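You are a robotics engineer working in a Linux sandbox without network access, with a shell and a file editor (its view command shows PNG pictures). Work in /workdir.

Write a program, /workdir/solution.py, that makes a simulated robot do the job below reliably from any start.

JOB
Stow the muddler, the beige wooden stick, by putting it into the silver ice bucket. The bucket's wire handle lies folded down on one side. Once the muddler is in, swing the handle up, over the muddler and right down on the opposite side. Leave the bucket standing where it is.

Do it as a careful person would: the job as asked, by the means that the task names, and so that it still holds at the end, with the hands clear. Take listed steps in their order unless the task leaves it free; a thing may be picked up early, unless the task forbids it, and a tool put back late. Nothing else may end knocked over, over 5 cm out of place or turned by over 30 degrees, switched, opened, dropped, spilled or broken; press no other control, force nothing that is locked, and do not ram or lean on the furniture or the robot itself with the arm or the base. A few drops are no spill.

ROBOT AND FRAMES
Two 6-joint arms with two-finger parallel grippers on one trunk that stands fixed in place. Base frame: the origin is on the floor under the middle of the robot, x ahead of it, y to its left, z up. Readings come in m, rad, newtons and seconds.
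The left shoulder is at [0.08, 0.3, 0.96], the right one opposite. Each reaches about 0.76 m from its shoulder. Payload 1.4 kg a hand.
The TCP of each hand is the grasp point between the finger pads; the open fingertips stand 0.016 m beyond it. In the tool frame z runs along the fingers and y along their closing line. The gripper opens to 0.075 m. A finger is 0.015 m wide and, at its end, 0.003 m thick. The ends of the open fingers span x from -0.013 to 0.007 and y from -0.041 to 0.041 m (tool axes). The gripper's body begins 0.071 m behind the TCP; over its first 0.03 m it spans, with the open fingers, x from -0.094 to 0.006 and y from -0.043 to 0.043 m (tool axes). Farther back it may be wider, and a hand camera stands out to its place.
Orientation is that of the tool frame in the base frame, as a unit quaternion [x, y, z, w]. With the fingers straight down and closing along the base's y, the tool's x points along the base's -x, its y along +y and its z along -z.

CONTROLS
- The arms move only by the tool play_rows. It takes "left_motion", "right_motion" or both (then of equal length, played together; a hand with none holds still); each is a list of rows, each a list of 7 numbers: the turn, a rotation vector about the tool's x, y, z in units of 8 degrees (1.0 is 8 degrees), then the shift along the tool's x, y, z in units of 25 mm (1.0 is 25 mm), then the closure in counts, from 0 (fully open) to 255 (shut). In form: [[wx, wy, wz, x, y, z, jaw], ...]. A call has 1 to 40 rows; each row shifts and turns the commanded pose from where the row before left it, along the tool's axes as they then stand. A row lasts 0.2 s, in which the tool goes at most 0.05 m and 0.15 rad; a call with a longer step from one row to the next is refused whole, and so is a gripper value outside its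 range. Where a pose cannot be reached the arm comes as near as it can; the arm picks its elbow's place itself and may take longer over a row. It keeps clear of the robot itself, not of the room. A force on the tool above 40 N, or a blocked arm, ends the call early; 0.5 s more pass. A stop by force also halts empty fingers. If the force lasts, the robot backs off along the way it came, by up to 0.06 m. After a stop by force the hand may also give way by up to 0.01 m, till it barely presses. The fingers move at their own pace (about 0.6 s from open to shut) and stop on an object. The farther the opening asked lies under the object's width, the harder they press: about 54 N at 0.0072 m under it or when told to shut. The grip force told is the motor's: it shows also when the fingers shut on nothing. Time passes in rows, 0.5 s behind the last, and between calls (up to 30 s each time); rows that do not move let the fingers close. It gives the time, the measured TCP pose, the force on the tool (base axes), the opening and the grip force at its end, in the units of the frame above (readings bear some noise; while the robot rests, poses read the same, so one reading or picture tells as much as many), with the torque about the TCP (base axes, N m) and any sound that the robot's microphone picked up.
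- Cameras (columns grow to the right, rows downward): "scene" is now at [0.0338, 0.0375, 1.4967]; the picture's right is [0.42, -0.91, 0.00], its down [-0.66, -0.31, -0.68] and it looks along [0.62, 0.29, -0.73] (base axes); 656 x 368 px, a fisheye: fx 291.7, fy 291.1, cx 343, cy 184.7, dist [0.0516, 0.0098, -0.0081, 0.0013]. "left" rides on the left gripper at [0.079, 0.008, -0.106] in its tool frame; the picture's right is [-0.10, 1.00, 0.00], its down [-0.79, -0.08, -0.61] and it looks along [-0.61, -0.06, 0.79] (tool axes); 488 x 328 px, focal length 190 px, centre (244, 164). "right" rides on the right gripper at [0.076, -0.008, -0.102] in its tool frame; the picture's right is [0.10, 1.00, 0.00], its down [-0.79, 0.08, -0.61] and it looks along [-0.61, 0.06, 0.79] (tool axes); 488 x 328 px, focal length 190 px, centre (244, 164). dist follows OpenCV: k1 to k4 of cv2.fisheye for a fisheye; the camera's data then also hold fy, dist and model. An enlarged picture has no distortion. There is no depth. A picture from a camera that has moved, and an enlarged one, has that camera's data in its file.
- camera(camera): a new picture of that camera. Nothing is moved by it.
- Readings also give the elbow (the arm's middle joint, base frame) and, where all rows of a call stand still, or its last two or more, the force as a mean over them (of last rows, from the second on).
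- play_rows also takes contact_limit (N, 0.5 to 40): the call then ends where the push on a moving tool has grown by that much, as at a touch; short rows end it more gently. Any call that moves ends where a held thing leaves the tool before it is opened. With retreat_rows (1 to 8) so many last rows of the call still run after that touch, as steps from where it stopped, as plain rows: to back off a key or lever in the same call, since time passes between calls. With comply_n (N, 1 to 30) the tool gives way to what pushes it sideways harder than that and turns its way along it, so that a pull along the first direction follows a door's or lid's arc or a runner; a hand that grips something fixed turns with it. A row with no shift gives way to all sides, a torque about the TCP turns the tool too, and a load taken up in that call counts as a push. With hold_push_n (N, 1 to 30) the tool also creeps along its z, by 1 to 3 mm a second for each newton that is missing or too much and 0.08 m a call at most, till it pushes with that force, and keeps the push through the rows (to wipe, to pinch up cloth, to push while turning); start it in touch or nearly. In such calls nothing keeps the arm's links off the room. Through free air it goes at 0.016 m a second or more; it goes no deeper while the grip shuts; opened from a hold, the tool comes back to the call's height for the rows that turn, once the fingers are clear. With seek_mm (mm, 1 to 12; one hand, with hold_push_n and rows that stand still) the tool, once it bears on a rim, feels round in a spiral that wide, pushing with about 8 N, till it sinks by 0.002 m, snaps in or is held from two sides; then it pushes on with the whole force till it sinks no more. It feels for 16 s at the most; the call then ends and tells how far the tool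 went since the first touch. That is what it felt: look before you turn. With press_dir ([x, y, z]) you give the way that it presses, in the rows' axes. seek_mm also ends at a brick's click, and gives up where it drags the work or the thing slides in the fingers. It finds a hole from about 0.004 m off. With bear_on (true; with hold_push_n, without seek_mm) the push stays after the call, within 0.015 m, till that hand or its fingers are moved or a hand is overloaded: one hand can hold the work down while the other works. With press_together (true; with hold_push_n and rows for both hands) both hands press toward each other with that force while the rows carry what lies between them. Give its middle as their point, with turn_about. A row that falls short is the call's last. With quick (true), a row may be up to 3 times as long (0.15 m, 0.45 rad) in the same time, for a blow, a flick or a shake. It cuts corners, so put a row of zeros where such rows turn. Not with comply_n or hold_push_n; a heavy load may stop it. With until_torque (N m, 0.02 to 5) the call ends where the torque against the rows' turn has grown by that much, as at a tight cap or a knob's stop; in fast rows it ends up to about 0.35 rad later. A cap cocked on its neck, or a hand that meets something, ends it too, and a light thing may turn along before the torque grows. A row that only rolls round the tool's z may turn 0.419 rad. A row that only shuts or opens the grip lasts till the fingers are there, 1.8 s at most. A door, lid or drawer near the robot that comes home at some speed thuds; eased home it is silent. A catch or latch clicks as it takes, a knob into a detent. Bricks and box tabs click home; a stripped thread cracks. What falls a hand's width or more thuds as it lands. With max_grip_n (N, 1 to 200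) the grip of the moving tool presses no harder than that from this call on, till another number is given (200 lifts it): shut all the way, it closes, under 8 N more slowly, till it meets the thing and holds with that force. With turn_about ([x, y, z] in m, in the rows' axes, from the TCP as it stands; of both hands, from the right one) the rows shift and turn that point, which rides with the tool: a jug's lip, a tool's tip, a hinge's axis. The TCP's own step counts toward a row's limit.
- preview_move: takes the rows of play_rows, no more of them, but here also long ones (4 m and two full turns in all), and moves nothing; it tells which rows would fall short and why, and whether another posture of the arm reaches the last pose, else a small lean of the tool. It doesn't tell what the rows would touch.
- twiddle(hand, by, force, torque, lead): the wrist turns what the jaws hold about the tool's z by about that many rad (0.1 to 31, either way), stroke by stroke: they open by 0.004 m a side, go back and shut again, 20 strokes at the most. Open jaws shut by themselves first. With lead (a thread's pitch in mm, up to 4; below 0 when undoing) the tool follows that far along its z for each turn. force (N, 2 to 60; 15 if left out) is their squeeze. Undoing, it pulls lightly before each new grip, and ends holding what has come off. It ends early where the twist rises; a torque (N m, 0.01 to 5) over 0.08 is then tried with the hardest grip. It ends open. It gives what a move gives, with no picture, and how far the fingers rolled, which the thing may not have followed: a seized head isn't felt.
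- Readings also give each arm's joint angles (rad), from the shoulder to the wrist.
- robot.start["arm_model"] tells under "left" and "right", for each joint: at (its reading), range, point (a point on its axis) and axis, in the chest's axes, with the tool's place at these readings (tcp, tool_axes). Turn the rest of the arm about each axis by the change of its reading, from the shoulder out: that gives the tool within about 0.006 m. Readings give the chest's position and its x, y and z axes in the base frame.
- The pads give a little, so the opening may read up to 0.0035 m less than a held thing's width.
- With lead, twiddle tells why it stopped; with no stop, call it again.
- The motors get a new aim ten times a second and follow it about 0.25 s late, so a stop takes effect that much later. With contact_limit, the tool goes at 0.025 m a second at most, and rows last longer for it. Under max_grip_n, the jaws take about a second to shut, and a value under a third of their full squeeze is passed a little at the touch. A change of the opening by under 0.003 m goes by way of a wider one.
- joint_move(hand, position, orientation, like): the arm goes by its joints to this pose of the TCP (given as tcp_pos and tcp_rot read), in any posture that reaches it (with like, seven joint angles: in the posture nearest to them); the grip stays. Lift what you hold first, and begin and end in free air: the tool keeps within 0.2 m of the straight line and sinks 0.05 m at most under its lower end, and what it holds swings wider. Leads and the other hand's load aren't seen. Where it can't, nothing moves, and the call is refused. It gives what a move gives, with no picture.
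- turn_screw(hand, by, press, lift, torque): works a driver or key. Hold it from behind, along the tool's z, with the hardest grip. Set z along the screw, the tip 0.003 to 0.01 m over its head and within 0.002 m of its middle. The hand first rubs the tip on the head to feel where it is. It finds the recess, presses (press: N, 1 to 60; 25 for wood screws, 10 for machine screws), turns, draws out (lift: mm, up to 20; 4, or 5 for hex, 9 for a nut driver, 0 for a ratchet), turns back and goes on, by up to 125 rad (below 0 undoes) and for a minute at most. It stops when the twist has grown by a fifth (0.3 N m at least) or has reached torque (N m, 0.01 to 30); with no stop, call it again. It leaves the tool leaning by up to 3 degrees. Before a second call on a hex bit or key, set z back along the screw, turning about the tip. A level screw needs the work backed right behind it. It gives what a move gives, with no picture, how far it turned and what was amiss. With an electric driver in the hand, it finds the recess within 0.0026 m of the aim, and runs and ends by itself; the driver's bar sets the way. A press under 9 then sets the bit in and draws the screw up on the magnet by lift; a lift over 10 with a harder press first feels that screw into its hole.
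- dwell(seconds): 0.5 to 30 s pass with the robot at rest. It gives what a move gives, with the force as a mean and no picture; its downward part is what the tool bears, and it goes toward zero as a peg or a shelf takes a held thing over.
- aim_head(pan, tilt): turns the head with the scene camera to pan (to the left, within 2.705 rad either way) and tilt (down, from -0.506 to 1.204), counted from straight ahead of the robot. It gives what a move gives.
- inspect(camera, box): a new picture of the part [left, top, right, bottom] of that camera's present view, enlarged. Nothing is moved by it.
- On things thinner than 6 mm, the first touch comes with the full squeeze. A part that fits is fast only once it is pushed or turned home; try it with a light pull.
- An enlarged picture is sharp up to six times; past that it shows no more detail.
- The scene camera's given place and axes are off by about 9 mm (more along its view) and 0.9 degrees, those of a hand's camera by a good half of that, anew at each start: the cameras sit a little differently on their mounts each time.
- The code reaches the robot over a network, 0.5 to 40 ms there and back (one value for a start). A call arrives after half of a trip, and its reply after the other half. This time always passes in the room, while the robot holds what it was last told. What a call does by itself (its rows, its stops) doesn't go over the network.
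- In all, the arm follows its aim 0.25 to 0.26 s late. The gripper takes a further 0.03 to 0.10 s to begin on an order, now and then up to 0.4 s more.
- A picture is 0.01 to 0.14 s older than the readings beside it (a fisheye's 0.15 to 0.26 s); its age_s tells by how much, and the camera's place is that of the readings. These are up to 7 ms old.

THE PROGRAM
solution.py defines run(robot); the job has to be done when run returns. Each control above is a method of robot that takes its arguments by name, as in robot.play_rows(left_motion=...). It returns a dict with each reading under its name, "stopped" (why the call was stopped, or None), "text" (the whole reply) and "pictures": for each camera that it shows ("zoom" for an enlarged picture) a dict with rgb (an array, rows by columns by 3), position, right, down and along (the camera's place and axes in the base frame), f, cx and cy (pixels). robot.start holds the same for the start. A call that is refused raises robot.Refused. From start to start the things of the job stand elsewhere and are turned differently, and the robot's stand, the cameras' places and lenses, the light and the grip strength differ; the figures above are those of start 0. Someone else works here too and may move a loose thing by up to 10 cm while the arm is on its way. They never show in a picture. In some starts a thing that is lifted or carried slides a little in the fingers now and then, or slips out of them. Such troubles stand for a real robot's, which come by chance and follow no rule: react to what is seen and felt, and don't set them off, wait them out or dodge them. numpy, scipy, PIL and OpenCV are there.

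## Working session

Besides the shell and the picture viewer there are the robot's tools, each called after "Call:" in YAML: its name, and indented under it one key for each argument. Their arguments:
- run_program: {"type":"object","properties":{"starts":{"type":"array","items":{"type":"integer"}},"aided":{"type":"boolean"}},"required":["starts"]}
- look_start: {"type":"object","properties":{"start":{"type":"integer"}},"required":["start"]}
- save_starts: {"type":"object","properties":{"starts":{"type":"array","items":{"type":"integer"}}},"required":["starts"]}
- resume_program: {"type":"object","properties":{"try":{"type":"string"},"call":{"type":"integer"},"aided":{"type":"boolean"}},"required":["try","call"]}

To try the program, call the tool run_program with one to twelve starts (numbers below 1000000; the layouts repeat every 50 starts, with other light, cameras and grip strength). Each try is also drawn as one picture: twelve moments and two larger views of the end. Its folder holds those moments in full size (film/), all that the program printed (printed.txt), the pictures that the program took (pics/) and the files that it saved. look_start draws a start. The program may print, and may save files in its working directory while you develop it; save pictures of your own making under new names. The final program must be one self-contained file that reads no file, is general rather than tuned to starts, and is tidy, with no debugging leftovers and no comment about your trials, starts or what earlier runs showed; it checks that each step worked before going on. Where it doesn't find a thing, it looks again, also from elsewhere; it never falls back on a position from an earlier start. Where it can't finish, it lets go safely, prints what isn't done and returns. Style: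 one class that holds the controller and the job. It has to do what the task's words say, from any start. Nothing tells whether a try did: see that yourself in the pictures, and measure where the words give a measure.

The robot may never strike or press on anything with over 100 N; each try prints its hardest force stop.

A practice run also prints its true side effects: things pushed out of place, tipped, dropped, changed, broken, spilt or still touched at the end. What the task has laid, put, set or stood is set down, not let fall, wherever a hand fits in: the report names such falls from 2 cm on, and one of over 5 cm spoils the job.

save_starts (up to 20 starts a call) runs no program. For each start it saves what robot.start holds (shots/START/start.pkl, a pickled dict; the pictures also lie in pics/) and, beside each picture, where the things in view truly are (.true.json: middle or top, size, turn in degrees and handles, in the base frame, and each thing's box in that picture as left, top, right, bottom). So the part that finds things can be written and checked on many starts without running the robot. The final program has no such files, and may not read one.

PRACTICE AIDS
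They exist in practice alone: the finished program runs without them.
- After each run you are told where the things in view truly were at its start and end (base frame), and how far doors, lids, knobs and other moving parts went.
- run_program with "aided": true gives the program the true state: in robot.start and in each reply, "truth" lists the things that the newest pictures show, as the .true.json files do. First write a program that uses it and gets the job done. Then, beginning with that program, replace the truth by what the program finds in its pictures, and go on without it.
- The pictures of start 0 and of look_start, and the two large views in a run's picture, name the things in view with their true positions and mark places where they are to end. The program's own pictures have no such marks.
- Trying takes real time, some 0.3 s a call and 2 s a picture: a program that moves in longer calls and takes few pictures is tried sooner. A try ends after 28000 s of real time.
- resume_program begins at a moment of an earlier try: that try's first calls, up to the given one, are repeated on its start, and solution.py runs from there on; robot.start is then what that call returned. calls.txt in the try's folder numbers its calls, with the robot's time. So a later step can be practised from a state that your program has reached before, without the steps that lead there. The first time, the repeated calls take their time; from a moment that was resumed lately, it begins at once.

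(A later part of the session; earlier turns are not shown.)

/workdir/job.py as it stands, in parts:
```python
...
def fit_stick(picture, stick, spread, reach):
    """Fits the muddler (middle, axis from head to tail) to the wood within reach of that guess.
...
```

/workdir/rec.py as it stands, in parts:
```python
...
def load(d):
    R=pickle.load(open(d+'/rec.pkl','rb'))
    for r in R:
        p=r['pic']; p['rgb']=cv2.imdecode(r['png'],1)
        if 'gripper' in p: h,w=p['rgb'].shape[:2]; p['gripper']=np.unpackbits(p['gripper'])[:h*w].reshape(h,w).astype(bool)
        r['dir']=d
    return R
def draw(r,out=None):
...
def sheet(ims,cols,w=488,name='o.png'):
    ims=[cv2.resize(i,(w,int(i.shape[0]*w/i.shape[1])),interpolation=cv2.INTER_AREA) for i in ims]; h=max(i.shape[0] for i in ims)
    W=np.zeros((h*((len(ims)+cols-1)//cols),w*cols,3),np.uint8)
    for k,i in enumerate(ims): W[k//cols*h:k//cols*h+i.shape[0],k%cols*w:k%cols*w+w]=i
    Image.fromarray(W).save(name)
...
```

```bash
cd /workdir && cat > t.py <<'EOF'
from rec import *
import job
ims=[]
for d,n in (('032_start23',33),('031_start13',34),('030_start15',32),('020_start9',65),('021_start14',64),('032_start26',80)):
    rs=[r for r in load('runs/'+d) if r['n']==n and r['kind']=='stick']; a=rs[0]['args']; lying=a[1][0]==0.015
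    sp=(a[1][0],0.004 if lying else a[1][0],*a[1][-2:])
    fits=[job.fit_stick(r['pic'],(np.r_[a[0][0][:2],0.832] if lying else a[0][0],r['args'][0][1]),sp,a[2]) for r in rs]
    print(d,n,a[0],[ (f[0][0],round(f[1],2)) for f in fits],[(r['out'][0][0],round(r['out'][1],2)) for r in rs],rs[0]['truth']['muddler']['centre'])
    ims.append(draw(rs[0],max(fits,key=lambda x:x[1])))
sheet(ims,3)
EOF
python3 -W ignore t.py
```

```text
032_start23 33 (array([ 0.6215, -0.2187,  0.833 ]), array([-0.4411, -0.8974,  0.    ])) [(array([ 0.6064, -0.2172,  0.832 ]), 0.75), (array([ 0.5953, -0.2448,  0.8304]), 0.81)] [(array([ 0.588 , -0.2625,  0.8318]), 0.98), (array([ 0.5937, -0.249 ,  0.8299]), 0.76)] [0.585, -0.274, 0.834]
031_start13 34 (array([ 0.6967, -0.2195,  0.833 ]), array([ 0.4342, -0.9008,  0.    ])) [(array([ 0.7307, -0.1548,  0.8324]), 0.83), (array([ 0.7305, -0.1645,  0.8332]), 0.84)] [(array([ 0.7305, -0.1551,  0.8325]), 0.83), (array([ 0.7301, -0.165 ,  0.8336]), 0.83)] [0.739, -0.141, 0.834]
030_start15 32 (array([ 0.6579, -0.1605,  0.833 ]), array([0.5466, 0.8374, 0.    ])) [(array([ 0.6738, -0.1384,  0.8356]), 0.39), (array([ 0.6981, -0.1053,  0.8302]), 0.53)] [(array([ 0.669 , -0.144 ,  0.8409]), 0.31), (array([ 0.6978, -0.1043,  0.8282]), 0.48)] [0.703, -0.099, 0.834]
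020_start9 65 (array([0.59  , 0.0719, 0.9693]), array([-0.4073,  0.1075,  0.907 ])) [(array([0.5899, 0.0722, 0.9711]), 0.46)] [(array([0.5906, 0.072 , 0.9681]), 0.23)] [0.592, 0.074, 0.968]
021_start14 64 (array([0.5292, 0.047 , 1.1186]), array([-0.5377,  0.1315,  0.8328])) [(array([0.5363, 0.0446, 1.122 ]), 0.68)] [(array([0.5419, 0.0431, 1.1189]), 0.8)] [0.524, 0.05, 1.124]
032_start26 80 (array([0.5514, 0.023 , 1.1208]), array([-0.7108, -0.0327,  0.7026])) [(array([0.5525, 0.0233, 1.1214]), 0.99)] [(array([0.5468, 0.0235, 1.1239]), 0.88)] [0.52, 0.019, 1.125]
```

View /workdir/o.png

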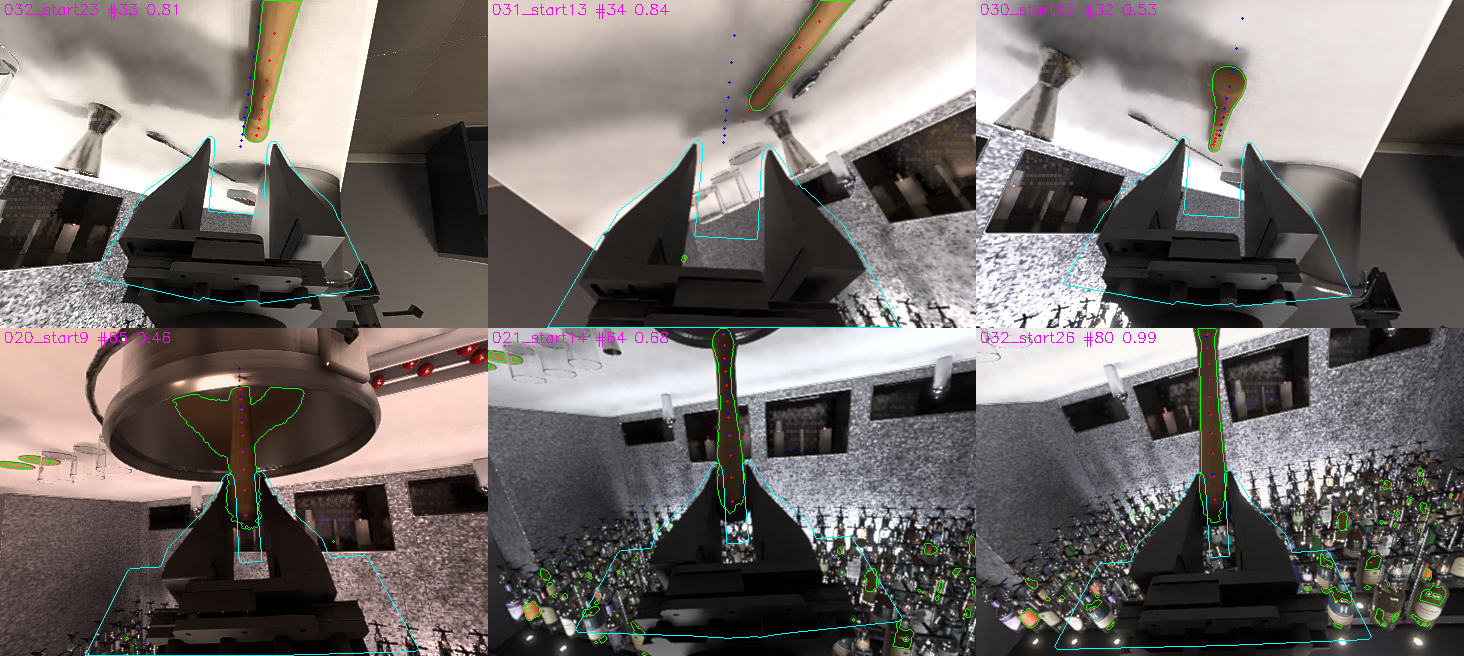

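```bash
cd /workdir && grep -v "follow\|sight_bucket\|sight_stick" runs/032_start26/log.txt | sed -n '/> stow/,$p' | cut -c1-170 | sed -n '8,52p'; tail -12 runs/032_start26/log.txt | cut -c1-200
```

```text
     - sight_lying #31 None ('true', ([0.739, -0.227, 0.834], -177.0, 0), [0.33, 0.41]) 0.3s
   EXC stow RuntimeError('the muddler could not be picked up') 948
 > draw_back () call 31 t 76.4
 < draw_back #33   0.0s
 > stow () call 33 t 82.2
   - find_muddler #36 ([ 0.7465 -0.2204  0.833 ], [ 0.9979  0.0643 -0.    ]) ('true', ([0.739, -0.227, 0.834], -177.0, 0), [0.45, 1.0]) 0.3s
   - plan_pick #36 (inf, None)  0.0s
   - plan_pick #36 (2.2153, (1, -0.0600, -0.7854, 0.0873))  0.0s
   > pick (right, ([ 0.7465 -0.2204  0.833 ], [ 0.9979  0.0643 -0.    ])) call 36 t 83.2
     - plan_pick #36 (1.9275, (1, -0.0600, -0.7854, 0.0873))  0.0s
     - grip #37 None ('right', (0.048,), 0.0482, 0.1, 'F', [2.7, -0.5, 0.3]) 0.0s
     - sight_lying #39 ([ 0.7622 -0.2196  0.8324], [ 0.9986  0.0533 -0.    ]) ('true', ([0.739, -0.227, 0.834], -177.0, 0), [0.93, 0.29]) 0.3s
     - sight_lying #41 ([ 0.7622 -0.2193  0.8332], [ 0.9984  0.0566 -0.    ]) ('true', ([0.739, -0.227, 0.834], -177.0, 0), [0.93, 0.6]) 0.2s
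     - sight_lying #43 ([ 0.7612 -0.2194  0.8339], [ 0.9986  0.0525 -0.    ]) ('true', ([0.739, -0.227, 0.834], -177.0, 0), [0.92, 0.82]) 0.2s
     - grip #45 None ('right', (0, 5), 0.019, 7.3, 'F', [-5.1, -0.6, 3.6]) 0.0s
     - grip #46 None ('right', (0,), 0.0186, 60.2, 'F', [-0.8, -0.3, 3.3]) 0.0s
     - check_hold #48 None ([-0.0332  0.0006  0.0448], [-0.6791  0.01    0.734 ]) 0.1s
   < pick #48   0.9s
   - plan_entry #48 (50.4701, (7.3653, 1.6581, 0.7854, 0.5585))  0.1s
   - plan_entry #48 (inf, None)  0.1s
   - plan_entry #48 (25.8276, (6.3181, 0.2618, 0.9599, 0.6283))  0.1s
   - plan_entry #48 (22.3764, (6.3181, 1.0472, 0.7854, 0.6283))  0.1s
   - plan_entry #48 (22.7918, (6.3181, 1.0472, 0.7854, 0.6283))  0.1s
   - plan_entry #48 (14.0041, (6.3181, 0.0000, 0.7854, 0.4538))  0.1s
   - plan_entry #48 (5.4513, (6.3181, 0.1745, 0.7854, 0.3840))  0.2s
   - plan_entry #48 (6.1939, (6.3181, 0.0000, 0.6109, 0.3840))  0.2s
   - best_slant #48 0.6109  0.9s
   > hand_over (right, 0.6109) call 48 t 105.1
     - plan_handover #48 ([ 0.1102  0.5772  1.1628  0.201   0.8652 -1.5072], 1, -1.3803)  3.3s
     - check_hold #51 None ([-0.032  -0.0015  0.0437], [-0.6853  0.0049  0.7283]) 0.1s
     - grip #52 None ('left', (0.048,), 0.0479, 0.1, 'F', [-0.7, -0.4, -2.3]) 0.0s
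     - grip #59 None ('left', (0,), 0.0203, 59.3, 'F', [-6.0, 2.0, 0.1]) 0.0s
     - grip #60 None ('right', (0.048,), 0.0478, 0.1, 'F', [1.1, 0.4, -0.4]) 0.0s
     - check_hold #63 None ([0.0456 0.0012 0.0683], [-0.5546 -0.0004 -0.8321]) 0.2s
   < hand_over #63   6.3s
   - plan_entry #63 (7.4857, (6.3181, 0.0000, 0.7854, 0.4189))  0.2s
   > put_in (left) call 63 t 152.4
     - plan_entry #63 (7.4857, (6.3181, 0.0000, 0.7854, 0.4189))  0.1s
     - check_hold #66 None ([ 0.0462 -0.0004  0.0732], [-0.6004 -0.0101 -0.7996]) 0.1s
     > survey (left, 1) call 67 t 164.2
     < survey #70 arr(180,)  1.4s
     - plan_entry #70 (6.2730, (6.3181, 0.0873, 0.6109, 0.3840))  0.1s
     - check_hold #73 None ([ 0.0469 -0.0008  0.0807], [-0.5606 -0.0032 -0.8281]) 0.1s
     > survey (left, 1) call 74 t 189.2
     < survey #77 arr(180,)  1.0s
   EXC stow RuntimeError('the bucket or the muddler will not keep its place') 1055
 . follow left #321 [0.6   0.275 0.925] err [1.3 0.7 2.6] F [0.1, -0.7, 0.3] gap 0.0204
 . follow left #322 [0.6   0.275 0.875] err [ 5.8 -0.3  8.9] F [-0.6, 0.3, 2.7] gap 0.0204
 - grip #323 None ('left', (0.0264,), 0.0264, 0.2, 'F', [-4.1, 1.6, 2.0]) 0.0s
 - grip #324 None ('left', (0.048,), 0.0483, 0.1, 'F', [-3.9, 1.9, 2.0]) 0.0s
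 - let_go #324 None (None, array([0.6061, 0.2745, 0.8847])) 0.0s
 . follow left #325 [0.586 0.253 0.912] err [-1.5  0.4 -2.7] F [9.5, -4.7, -1.9] gap 0.0483
 > draw_back () call 325 t 1200.5
   . follow left #326 [0.44 0.43 1.  ] err [3.4 4.7 1.1] F [0.9, -0.8, -1.3] gap 0.0483
   . follow right #327 [ 0.44 -0.43  1.  ] err [-1.1  0.8  7.9] F [0.0, -0.1, -0.1] gap 0.0478
 < draw_back #327   0.0s
 END t 1209.8 calls 327
```

```bash
cd /workdir && ls && cat mk.sh && wc -l src/*.py && cat src/a_head.py
```

```text
__pycache__
brief.py
cal.py
exp.py
fits.pkl
free.pkl
free.py
grav.py
job.py
kal.py
kin.py
lagfit.py
lagsim.py
look13.py
look13b.py
mk.sh
mont.py
mot.py
o.png
o.txt
o1.txt
o2.txt
off.py
ov.py
pics
plan.py
plan2.py
plan3.py
rec.py
runs
shots
solution.py
src
src_v1
src_v2
src_v3
start0
summ.py
t.py
vis.py
#!/bin/bash
cd /workdir
if [ "$1" = final ]; then cat src/a_head.py src/b_ctl.py src/c_job.py > solution.py; else cat src/a_head.py src/b_ctl.py src/c_job.py src/d_dbg.py $1 > solution.py; fi
cat src/a_head.py src/b_ctl.py src/c_job.py > job.py
python3 -m py_compile solution.py
  504 src/a_head.py
  365 src/b_ctl.py
  422 src/c_job.py
  104 src/d_dbg.py
   34 src/x_pick.py
   12 src/x_rel.py
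 1441 total
"""Stows the muddler in the ice bucket, then swings the bucket's wire handle over to the other side.

The right hand lifts the muddler and passes it to the left, which holds it by one end and leans it
into the bucket. A fingertip then raises the handle, and a light pinch carries it over and down.
"""
from contextlib import suppress

import cv2
import numpy as np
from scipy import ndimage
from scipy.spatial.transform import Rotation

UP = np.array([0.0, 0.0, 1.0])
SIDE = {"left": 1, "right": -1}
OTHER = {"left": "right", "right": "left"}

# The arm: link lengths, joint ranges, and how far friction makes each joint trail its command.
UPPER, FORE, WRIST, HAND, OFFSET, BEND = 0.264, 0.2523, 0.074, 0.1663, 0.044, np.radians(13.76)
LOW = np.array([-2.5, -1.536, BEND + 0.32, -1.536, -1.536, -2.059])
HIGH = np.array([2.5, 2.059, 3.054, 1.536, 1.536, 2.059])
LAG = np.array([0.004, 0.012, 0.008, 0.009, 0.006, 0.005])

# How far the joint readings and a hand camera's depth may be off, and where each arm's estimates are kept.
BIAS_SPREAD, DEPTH_SPREAD = np.array([0.012, 0.013, 0.014, 0.035, 0.03, 0.045]), 0.004
FIRST_STATE = {"left": 0, "right": 7}

# The gripper, in tool axes. FINGER_END is the outline of a finger's end, y counted from its pad.
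OPEN, TIP = 0.075, 0.016
LENS, TO_TIPS = np.array([0.079, 0.0, -0.106]), np.array([-0.543, 0.0, 0.84])
FINGER_END = np.array([[0.006, 0, TIP], [0.006, 0.0028, TIP], [-0.005, 0, TIP],
                       [-0.045, 0, -0.025], [0.007, 0, -0.025], [0.007, 0.0125, -0.025]])
FINGER_ROOT = np.array([[-0.045, 0, -0.025], [0.007, 0, -0.025], [0.007, 0.014, -0.025],
                        [0.007, 0.025, -0.045], [0.007, 0.025, -0.085], [0.007, 0, -0.085],
                        [-0.094, 0, -0.06]])

# The things. Heights of the bucket's parts count from the handle's hinge.
COUNTER, HINGE, GLASSWARE_BEHIND_EDGE, GLASSWARE_TOP = 0.82, 0.99, 0.27, 0.92
RIM_RADIUS, RIM_TOP, BASE_RADIUS, BASE, WALL_SLOPE = 0.092, 0.0195, 0.0797, -0.168, 0.05
WIRE_RADIUS, FOLDED = 0.101, np.radians(93)
LENGTH = 0.205
PROFILE = np.array([[0, 0.013], [0.002, 0.0141], [0.011, 0.014], [0.036, 0.0102],
                    [0.112, 0.0085], [0.195, 0.0113], [LENGTH, 0.007]])

# How the work is done. The muddler's foot goes near the far wall, so that its top stays under the handle.
PICK_GAP, END_HOLD = 0.048, 0.022
FOOT_OUT, OVER_ICE, ON_FLOOR = 0.06, 0.868, 0.826
SWING = np.radians([103, 93, 82, 73, 64, 55, 48, 32, 16, 0, -15, -30, -42, -52, -60, -68])
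PINCH_AT, OVERLAP = np.radians(49), 0.0037


# ------------------------------------------------------------------------------------ geometry

def dot(a, b):
    return np.sum(a * b, axis=-1)


def norm(v):
    return np.linalg.norm(v, axis=-1)


def unit(v):
    return v / (norm(v)[..., None] + 1e-12)


def level(azimuth):
    """The level unit vector of an azimuth."""
    return np.stack([np.cos(azimuth), np.sin(azimuth), np.zeros(np.shape(azimuth))], -1)


def turned(a, b, angle):
    """Vector a turned by an angle toward b, which is square to it."""
    return a * np.cos(angle)[..., None] + b * np.sin(angle)[..., None]


def axes_from(x, z):
    return np.stack([x, np.cross(z, x), z], -1)


def pointing(yaw, pitch, roll):
    """Tool axes by pitch below level; at roll 0 the hand camera is underneath."""
    z, x = turned(level(yaw), -UP, pitch), turned(-UP, -level(yaw), pitch)
    return axes_from(turned(x, np.cross(z, x), roll), z)


def around(axis, spin):
    """Axes whose z is the given one, spun about it from the lie in which x is nearest to down."""
    x = unit(axis * axis[..., 2:] - UP)
    return axes_from(turned(x, np.cross(axis, x), spin), axis)


def held_as(slant):
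    """Tool axes, in the axes of a stick that points that far from the fingers toward the camera."""
    zero = np.zeros(np.shape(slant))
    return axes_from(np.stack([np.cos(slant), zero, np.sin(slant)], -1),
                     np.stack([-np.sin(slant), zero, np.cos(slant)], -1))


def combinations(*ranges):
    return [values.ravel() for values in np.meshgrid(*ranges, indexing="ij")]


def degrees(first, last, step):
    return np.radians(np.arange(first, last + 0.1, step))


def carried(position, axes, points):
    """Points given in tool axes, in the base frame, for one pose or many."""
    return position[..., None, :] + points @ np.swapaxes(axes, -1, -2)


def forward(hand, joints):
    """TCP, tool axes and the places of elbow and wrist joints."""
    base, shoulder, elbow, pitch, yaw, roll = np.moveaxis(joints, -1, 0)
    ahead, total = level(base), shoulder + elbow + pitch
    at_elbow = [0.06, 0.3 * SIDE[hand], 0.96] + 0.02 * ahead + UPPER * turned(UP, ahead, shoulder)
    at_pitch = at_elbow + FORE * turned(UP, ahead, shoulder + elbow - BEND)
    at_yaw = at_pitch + WRIST * turned(UP, ahead, total)
    z, x = turned(turned(UP, ahead, total), np.cross(UP, ahead), yaw), turned(ahead, -UP, total)
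    x = turned(x, np.cross(z, x), roll)
    return at_yaw + HAND * z + OFFSET * x, axes_from(x, z), (at_elbow, at_pitch, at_yaw)


def inverse(hand, position, axes):
    """Joints for a pose; out of reach, the elbow comes out straighter than its range allows."""
    x, z = axes[..., 0], axes[..., 2]
    wrist = position - HAND * z - OFFSET * x - [0.06, 0.3 * SIDE[hand], 0.96]
    base = np.arctan2(wrist[..., 1], wrist[..., 0])
    ahead = level(base)
    yaw = np.arcsin(np.clip(dot(z, np.cross(UP, ahead)), -1, 1))
    total = (np.arctan2(dot(z, ahead), z[..., 2]) + np.pi / 2) % (2 * np.pi) - np.pi / 2
    out, up = dot(wrist, ahead) - 0.02 - WRIST * np.sin(total), wrist[..., 2] - WRIST * np.cos(total)
    bend = np.arccos(np.clip((out**2 + up**2 - UPPER**2 - FORE**2) / (2 * UPPER * FORE), -1, 1))
    shoulder = np.arctan2(out, up) - np.arctan2(FORE * np.sin(bend), UPPER + FORE * np.cos(bend))
    unrolled = turned(ahead, -UP, total)
    roll = np.arctan2(dot(np.cross(unrolled, x), z), dot(unrolled, x))
    return np.stack(np.broadcast_arrays(base, shoulder, bend + BEND, total - shoulder - bend - BEND,
                                        yaw, roll), -1)


def hand_points(gap):
    """Points that outline a hand with its camera, in tool axes; the first four are the fingertips."""
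    points = [(x, side * (gap / 2 + 0.002), TIP) for x in (-0.005, 0.006) for side in (-1, 1)]
    for z, flank, thickness in ((0.004, -0.016, 0.006), (-0.012, -0.032, 0.009), (-0.033, -0.055, 0.018),
                                (-0.05, -0.08, 0.024), (-0.07, -0.094, 0.024)):
        points += [(x, side * (gap / 2 + thickness), z) for side in (-1, 1)
                   for x in np.linspace(flank, 0.007, int(-flank / 0.025) + 2)]
    points += [(x, y, z) for x in (-0.094, -0.06, -0.027, 0.007) for y in (-0.044, 0, 0.044)
               for z in (-0.072, -0.1)]
    points += [(x - OFFSET, y, z) for x, y, _ in 0.03 * level(degrees(0, 300, 60)) for z in (-0.13, -0.17)]
    points += [(x, 0, -0.113) for x in (0.02, 0.04, 0.06)]
    points += [(0.086 + x, y, z - 0.115) for x, z, _ in 0.016 * level(degrees(0, 270, 90))
               for y in (-0.018, 0.018)]
    return np.array(points)


def stick_points(stick):
    middle, axis = stick
    return middle + np.linspace(-0.095, 0.095, 11)[:, None] * axis


def nearest(points, others):
    """The distance from each point to the nearest of the others."""
    squares = dot(points, points)[..., None] - 2 * points @ np.swapaxes(others, -1, -2)
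    return np.sqrt(np.maximum((squares + dot(others, others)[..., None, :]).min(-1), 0))


def wire_points(side, tilt, along):
    """Points of the handle from the hinge's middle, and its direction there; tilt 0 is upright."""
    hinge, apex = np.cross(UP, level(side)), turned(UP, level(side), tilt)
    return WIRE_RADIUS * turned(apex, hinge, along), turned(hinge, -apex, along)


def pick_pose(stick, end, station, slant, tilt):
    """The hand astride the lying muddler, its lower finger close by and down at the counter."""
    free = np.multiply.outer(end, stick[1])
    frame = around(free, tilt + np.pi * (slant > 0))
    axes, rising = frame @ held_as(slant), frame[..., 0] * np.sign(frame[..., 2:, 0])
    position = stick[0] + free * station[..., None]
    lowest = carried(position, axes, hand_points(PICK_GAP)[:12])[..., 2].min(-1) - (stick[0][2] - 0.013)
    return position - rising * (lowest / rising[..., 2])[..., None], axes, rising


def end_pose(stick, end, slant, spin):
    """The hand that pinches one end of the muddler."""
    free = stick[1] * end[..., None]
    return stick[0] + free * (LENGTH / 2 - END_HOLD), around(-free, spin) @ held_as(slant)


def entry_pose(hold, share, azimuth, spin, first_lean, last_lean):
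    """The hand, from the hinge's middle, a share of the way on which it leans the muddler into the bucket."""
    middle, axis = hold
    axis = axis * np.sign(middle @ axis)
    down = turned(-UP, level(azimuth), first_lean + (last_lean - first_lean) * share)
    axes = around(down, spin) @ around(axis, np.array(0.0)).T
    foot = level(azimuth) * np.interp(share, [0, 0.8], [-0.03, FOOT_OUT])[..., None]
    foot = foot + UP * (np.interp(share, [0, 0.8, 1], [HINGE + 0.055, OVER_ICE, ON_FLOOR]) - HINGE)[..., None]
    return foot - axes @ (middle + axis * LENGTH / 2), axes


def handle_gap(tilt):
    return np.interp(tilt, np.radians([50, 80]), [0.012, 0.06]) * (tilt > PINCH_AT)


def handle_pose(side, along, flip, tilt, roll, skew, overlap=OVERLAP):
    """The hand, from the hinge's middle, with the wire on its lower fingertip or, later, in its pinch.

    roll turns it about the wire from pointing at the hinge's middle, skew about its closing line.
    The fingertip reaches only by the overlap past the wire until it has cleared the rim.
    """
    below = np.maximum(tilt - FOLDED, 0)
    point, tangent = wire_points(side, tilt - below, along)
    inward, onward = -unit(point), turned(-level(side), UP, tilt - below)
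    fingers, closing = turned(inward, -onward, roll), turned(onward, inward, roll)
    z = turned(fingers, tangent, skew)
    x = flip * np.cross(closing, z)
    slope = np.clip(roll, -0.2, 0.9)[..., None]
    corner = TIP * z + x * (0.0005 + 0.0055 * np.clip(3 * dot(x, fingers), -1, 1))[..., None]
    shallow = corner - fingers * (overlap + 0.002 * np.sin(slope)) / np.cos(slope)
    height = WIRE_RADIUS * np.cos(along) * np.cos(np.maximum(tilt, PINCH_AT))
    wire = shallow + np.interp(height, [0.029, 0.055], [0, 1])[..., None] * (0.002 * z - 0.004 * x - shallow)
    wire = wire - closing * np.maximum(handle_gap(tilt) / 2 - 0.002, 0)[..., None]
    return point - wire - UP * (WIRE_RADIUS * below)[..., None], axes_from(x, z)


# -------------------------------------------------------------------------------------- vision

def project(picture, points):
    x, y, z = (dot(points - picture["position"], picture[name]) for name in ("right", "down", "along"))
    scale = 1 / np.maximum(z, 1e-3)
    if "dist" in picture:
        off_axis = np.hypot(x, y) + 1e-9
        angle = np.arctan2(off_axis, z)
        scale = angle * np.polyval([*picture["dist"][::-1], 1], angle**2) / off_axis
    return np.stack([picture["cx"] + picture["f"] * x * scale,
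                     picture["cy"] + picture.get("fy", picture["f"]) * y * scale], -1)


def rays(picture, pixels):
    x = (pixels[:, :1] - picture["cx"]) / picture["f"]
    y = (pixels[:, 1:] - picture["cy"]) / picture.get("fy", picture["f"])
    z = 1.0
    if "dist" in picture:
        angle = bent = np.hypot(x, y) + 1e-9
        for _ in range(8):
            angle = bent / np.polyval([*picture["dist"][::-1], 1], angle**2)
        z = bent / np.tan(angle)
    return unit(x * picture["right"] + y * picture["down"] + z * picture["along"])


def sample(image, pixels):
    return ndimage.map_coordinates(image, [pixels[..., 1] - 0.5, pixels[..., 0] - 0.5], order=1, cval=np.nan)


def brightness(picture):
    """Log brightness, blank where the camera's own gripper is in the way."""
    grey = picture["rgb"].astype(np.float32).mean(-1)
    image = np.log(ndimage.gaussian_filter(grey, 0.6) + 0.25 * np.percentile(grey, 90) + 1)
    return np.where(picture.get("gripper", False), np.nan, image)


def white_point(picture):
    """The camera's colour cast, from a picture that is mostly counter."""
    colours = ndimage.uniform_filter(picture["rgb"].astype(np.float32), (5, 5, 1)).reshape(-1, 3)
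    colours = colours[colours.max(1) < 245]
    colours = colours[colours.mean(1) >= np.percentile(colours.mean(1), 65)]
    return np.median(colours / colours.mean(1, keepdims=True), 0)


def best_offsets(response, steps, width):
    """For each row the place and height of its highest peak, nearer ones preferred."""
    response = np.nan_to_num(response)
    at = np.clip((response * np.exp(-0.5 * (steps / width)**2)).argmax(1), 1, len(steps) - 2)
    before, peak, after = (response[np.arange(len(at)), at + k] for k in (-1, 0, 1))
    fine = np.clip(0.5 * (after - before) / np.maximum(2 * peak - before - after, 1e-6), -1, 1)
    return steps[at] + fine * (steps[1] - steps[0]), np.where((before > 0) & (after > 0), peak, 0)


def fingertip_shift(picture, position, axes, gap):
    """How far the hand camera is from its given place, judged by the fingertips; None if unclear."""
    image, corner = brightness(picture), np.array([30, 16])
    tips, pixels = [], []
    for side in (-1, 1):
        finger = carried(position, axes, (FINGER_END + [0, gap / 2 + 0.001, 0]) * [1, side, 1])
        outline = project(picture, finger)
        outline = np.round((outline - outline[0] + corner - 0.5) * 16).astype(np.int32)
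        pattern = cv2.fillConvexPoly(np.full((64, 60), 255, np.uint8), cv2.convexHull(outline), 0, cv2.LINE_AA, 4)
        match = cv2.matchTemplate(image.astype(np.float32), pattern.astype(np.float32), cv2.TM_CCOEFF_NORMED)
        _, likeness, _, at = cv2.minMaxLoc(match)
        if likeness < 0.8:
            return None
        tips.append(finger[0])
        pixels.append(at + corner)
    sight = rays(picture, np.array(pixels, float))
    across = np.eye(3) - sight[:, :, None] * sight[:, None]
    lens = np.linalg.solve(across.sum(0), np.einsum("nij,nj->i", across, tips))
    miss = norm(np.einsum("nij,nj->ni", across, tips - lens)).max()
    shift = (lens - picture["position"]) @ axes
    return shift if miss < 0.002 and norm(shift) < 0.025 else None


def rim_outline(eye, count):
    """The rim's points and their normals, which lead from the dark inside to the bright outside."""
    out = level(np.arange(count) * 2 * np.pi / count)
    points = RIM_RADIUS * out + RIM_TOP * UP
    return points, unit(np.cross(points - eye, np.cross(UP, out)))


def wall_outline(eye):
    """Points and normals of the wall's two sides and of the base's near edge."""
    cone = BASE_RADIUS + WALL_SLOPE * (eye[2] - BASE)
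    if norm(eye[:2]) < cone + 0.03:
        return np.zeros((0, 3)), np.zeros((0, 3))
    facing, half = np.arctan2(eye[1], eye[0]), np.arccos(cone / norm(eye[:2]))
    side, rise = combinations([-1, 1], np.linspace(0.01, 0.13, 14))
    out, near = level(facing + side * half), level(facing + np.linspace(-0.85, 0.85, 20) * half)
    wall = out * (BASE_RADIUS + WALL_SLOPE * rise)[:, None] + UP * (BASE + rise)[:, None]
    base = near * BASE_RADIUS + UP * BASE
    return np.vstack([wall, base]), np.vstack([out, unit(np.cross(base - eye, np.cross(UP, near)))])


def behind_bucket(eye, points):
    way = points + np.linspace(0.003, 0.2, 50)[:, None, None] * unit(eye - points)
    height = way[..., 2]
    return ((height < RIM_TOP + 0.002) & (norm(way[..., :2]) < np.where(height > 0.006, 0.096, 0.089))).any(0)


def likeliest_bucket(picture, centres):
    """Of many places for the hinge's middle, the one whose rim shows the most contrast."""
    image = brightness(picture)
    points, normals = rim_outline(picture["position"] - centres.mean(0), 48)
    inside, outside = (sample(image, project(picture, centres[:, None] + points + way * normals))
                       for way in (-0.004, 0.004))
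    return centres[np.clip(np.nan_to_num(outside - inside), -0.3, 0.45).mean(1).argmax()]


def fit_bucket(picture, expected, spread, start, side=None):
    """Fits rim, wall and folded handle to the picture's edges.

    Gives the shift and turn from the expected place, their covariance and the rim's share that fits.
    """
    image, change, prior = brightness(picture), np.r_[start - expected, 0, 0, 0], np.linalg.inv(spread)
    coarse = 6 if picture["f"] < 400 else 12
    for width in np.r_[np.geomspace(coarse, 1.5, 6), 1.5, 1.5]:
        centre, tilt = expected + change[:3], Rotation.from_rotvec(change[3:]).as_matrix()
        eye = (picture["position"] - centre) @ tilt
        parts = [rim_outline(eye, 120), wall_outline(eye)]
        if side is not None:
            wire, direction = wire_points(side, FOLDED, degrees(-78, 78, 3))
            shown = ~behind_bucket(eye, wire)
            parts.append((wire[shown], unit(np.cross(wire - eye, direction))[shown]))
        kind = np.concatenate([np.full(len(part[0]), k) for k, part in enumerate(parts)])
        points, normals = (np.vstack(column) @ tilt.T for column in zip(*parts))
        pixel = norm(centre + points - picture["position"]) / picture["f"]
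        steps = np.arange(-round(2 * width + 7), round(2 * width + 7) + 0.1, 0.5)
        across = (centre + points)[:, None] + normals[:, None] * (pixel[:, None] * steps)[..., None]
        cuts = sample(image, project(picture, across))
        response = np.roll(cuts, -2, 1) - np.roll(cuts, 2, 1)
        response[kind == 1] = 3 * np.abs(response[kind == 1])
        for i in np.flatnonzero(kind == 2):
            half = round(0.004 / pixel[i] + 2)
            core = ndimage.uniform_filter1d(np.nan_to_num(cuts[i], nan=9), half | 1)
            response[i] = np.minimum(np.roll(cuts[i], half), np.roll(cuts[i], -half)) - core
        response[:, np.abs(steps) > 2 * width] = 0
        offsets, strength = best_offsets(response, steps, width)
        trust = np.clip(strength / 0.25, 0, 1) * np.where(kind == 0, 1, 0.6)
        slopes, step = np.hstack([normals, np.cross(points, normals)]) / pixel[:, None], np.zeros(6)
        for _ in range(4):
            weights = trust / (1 + ((offsets - slopes @ step) / (0.45 * width))**2) / 3
            information = slopes.T @ (slopes * weights[:, None]) + prior
            step = np.linalg.solve(information, slopes.T @ (weights * offsets) - prior @ change)
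        change += step
    shown = (kind == 0) & np.isfinite(cuts[:, len(steps) // 2])
    fitting = shown & (trust > 0.15) & (np.abs(offsets - slopes @ step) < 1.2)
    return change, np.linalg.inv(information), fitting.sum() / max(shown.sum(), 50)


def wire_evidence(picture, centre, turn):
    """For every second degree around the bucket: 1 where folded wire shows, -1 where none does."""
    out, tilt = level(degrees(0, 358, 2)), Rotation.from_rotvec(turn).as_matrix()
    eye, points = (picture["position"] - centre) @ tilt, WIRE_RADIUS * out - 0.003 * UP
    normals = unit(np.cross(points - eye, np.cross(UP, out)))
    across = points[:, None] + normals[:, None] * np.linspace(-0.004, 0.004, 17)[:, None]
    cuts = sample(brightness(picture), project(picture, centre + across @ tilt.T))
    roughness = np.abs(cuts[:, :-4] + cuts[:, 4:] - 2 * cuts[:, 2:-2]).mean(1)
    return np.where(behind_bucket(eye, points), 0, np.nan_to_num(np.clip(roughness / 0.06 - 1, -1, 1)))


def handle_side(evidence):
    """The azimuth of the half circle that best matches the evidence of wire, and the agreement."""
    azimuths = degrees(0, 358, 2)
    inside = np.clip(np.cos(azimuths[:, None] - azimuths) * 15 + 0.5, -1, 1)
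    agreement = inside @ evidence / (np.abs(evidence).sum() + 1e-9)
    best = agreement > agreement.max() - 0.01
    return np.angle(np.exp(1j * azimuths[best]).sum()), agreement.max()


def counter_edge(picture, bucket):
    """How far ahead the counter begins, found where its bright slab meets the dark cabinet."""
    x, y = np.meshgrid(bucket[0] + np.arange(-0.3, 0, 0.003), np.linspace(-0.3, 0.3, 60))
    pixels = project(picture, np.stack([x, y, np.full(x.shape, COUNTER - 0.035)], -1))
    profile = np.median(np.nan_to_num(sample(picture["rgb"].mean(-1), pixels)), 0)
    return x[0, 3 + np.argmax(profile[6:] - profile[:-6])]


def wood_patches(picture):
    """Numbered patches of the colour of wood, with images of how warm and how pure each pixel's colour is."""
    colours = ndimage.gaussian_filter(picture["rgb"] / picture["white"], (0.7, 0.7, 0))
    red, green, blue = np.moveaxis(colours, -1, 0)
    hue, purity = (green - blue) / np.maximum(red - blue, 1), (red - blue) / (red + 12)
    wood = (purity > 0.3) & (hue > 0.3) & (hue < 0.8)
    return ndimage.label(ndimage.binary_opening(wood))[0], red - blue, purity


def patch_outline(patch, warmth, purity):
    """The patches' edge to a fraction of a pixel, but not where it fades into the wood's tinted shadow."""
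    found, sharpness = [np.zeros((1, 2))], [[0.0]]
    for contour in cv2.findContours(patch.astype(np.uint8), cv2.RETR_EXTERNAL, cv2.CHAIN_APPROX_NONE)[0]:
        edge = ndimage.gaussian_filter1d(contour[:, 0] + 0.5, 1.5, axis=0, mode="wrap")
        normals = unit(np.roll(edge, -1, 0) - np.roll(edge, 1, 0))[:, ::-1] * [-1, 1]
        steps = np.arange(-4, 4.1, 0.5)
        cuts = sample(warmth, edge[:, None] + normals[:, None] * steps[:, None])
        offsets, strength = best_offsets(cuts[:, :-2] - cuts[:, 2:], steps[1:-1], 3)
        found.append(edge + normals * offsets[:, None])
        fall = sample(purity, found[-1] - 2 * normals) - sample(purity, found[-1] + 2 * normals)
        sharpness.append(np.nan_to_num(fall) * (strength > 0))
    sharpness = np.concatenate(sharpness)
    return np.vstack(found)[sharpness > max(0.6 * np.percentile(sharpness, 80), 0)]


def misses(eye, sight, middle, axis):
    """The angle by which each ray passes the muddler's surface; below 0 where it goes through."""
    offset = eye - middle + axis * LENGTH / 2
    along, toward = (sight @ axis)[:, None], (sight @ offset)[:, None]

    def distance(depth):
        station = offset @ axis + depth * along
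        radius = np.sqrt(np.maximum(offset @ offset + 2 * depth * toward + depth**2 - station**2, 0))
        return np.maximum(radius - np.interp(station, *PROFILE.T), np.maximum(-station, station - LENGTH))

    span = norm(stick_points((middle, axis)) - eye)
    depths, step = np.linspace(span.min() - 0.03, span.max() + 0.03, 60, retstep=True)
    depth = depths[distance(depths).argmin(1)]
    return distance(depth[:, None] + np.linspace(-step, step, 15)).min(1) / depth


def fit_stick(picture, stick, spread, reach):
    """Fits the muddler (middle, axis from head to tail) to the wood within reach of that guess.

    spread is the guess's uncertainty in place, height, heading and slope. Gives it with the share that fits.
    """
    labels, *colours = wood_patches(picture)
    near, guess = np.zeros(labels.shape, np.uint8), stick_points(stick)
    for pixel, depth in zip(project(picture, guess), norm(guess - picture["position"])):
        cv2.circle(near, tuple(np.clip(pixel, -9999, 9999).astype(int)), int(picture["f"] * reach / depth), 1, -1)
    sizes, overlaps = np.bincount(labels.ravel()), np.bincount(labels.ravel(), near.ravel())
    overlaps[0] = 0
    wanted = (overlaps > max(30, 0.04 * overlaps.max())) & (overlaps > 0.3 * sizes)
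    edge = patch_outline(wanted[labels], *colours)
    blocked = np.zeros(labels.shape) + picture.get("gripper", 0)
    blocked[:3] = blocked[-3:] = blocked[:, :3] = blocked[:, -3:] = 1
    edge = edge[sample(blocked, edge) == 0]
    if len(edge) < 40:
        return stick, 0.0
    sight = rays(picture, edge[::max(1, len(edge) // 150)])
    sideways = unit(np.cross(stick[1], UP + [0.01, 0.02, 0]))
    upward = np.cross(sideways, stick[1])

    def placed(change):
        return stick[0] + change[:3], unit(stick[1] + change[3] * sideways + change[4] * upward)

    def off_axis(change):
        middle, axis = placed(change)
        return sight @ unit(np.cross(middle - picture["position"], axis)) * picture["f"]

    def off_surface(change):
        return misses(picture["position"], sight, *placed(change)) * picture["f"]

    prior, fits = 1 / np.array([spread[0], *spread])**2, []
    for centring_steps, slid in ((0, 0), (3, 0), (2, -2.5), (2, 2.5)):
        change = np.r_[slid * spread[0] * stick[1], 0, 0]
        for number, width in enumerate(np.geomspace(0.2 * picture["f"], 1, 18)):
            errors = off_axis if number < centring_steps else off_surface
            error = errors(change)
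            slopes = np.stack([(errors(change + h) - error) / h.sum() for h in np.diag([3e-4] * 3 + [3e-3] * 2)], 1)
            weights = 1 / ((1 + (error / width)**2) * max(0.3 * width, 2))**2
            change -= np.linalg.solve(slopes.T @ (slopes * weights[:, None]) + np.diag(prior),
                                      slopes.T @ (weights * error) + prior * change)
        fits.append((placed(change), float(np.mean(np.abs(off_surface(change)) < 1))))
    return max(fits, key=lambda fit: fit[1])


def lying_sticks(picture):
    """Long narrow patches of wood, taken to lie on the counter, the likeliest first."""
    labels, found = wood_patches(picture)[0], []
    for number in np.flatnonzero(np.bincount(labels.ravel()) > 40)[1:]:
        sight = rays(picture, np.argwhere(labels == number)[:, ::-1] + 0.5)
        if sight[:, 2].max() > -0.2:
            continue
        points = picture["position"] + sight * (COUNTER + 0.013 - picture["position"][2]) / sight[:, 2:]
        axes = np.linalg.svd(points - points.mean(0), full_matrices=False)[2]
        length, width, _ = np.ptp(points @ axes.T, axis=0)
        if 0.09 < length < 0.28 and width < 0.05 and norm(points.mean(0)[:2]) < 1.1:
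            found.append((abs(length - LENGTH), (points.mean(0), axes[0])))
    return [stick for _, stick in sorted(found, key=lambda entry: entry[0])]
```

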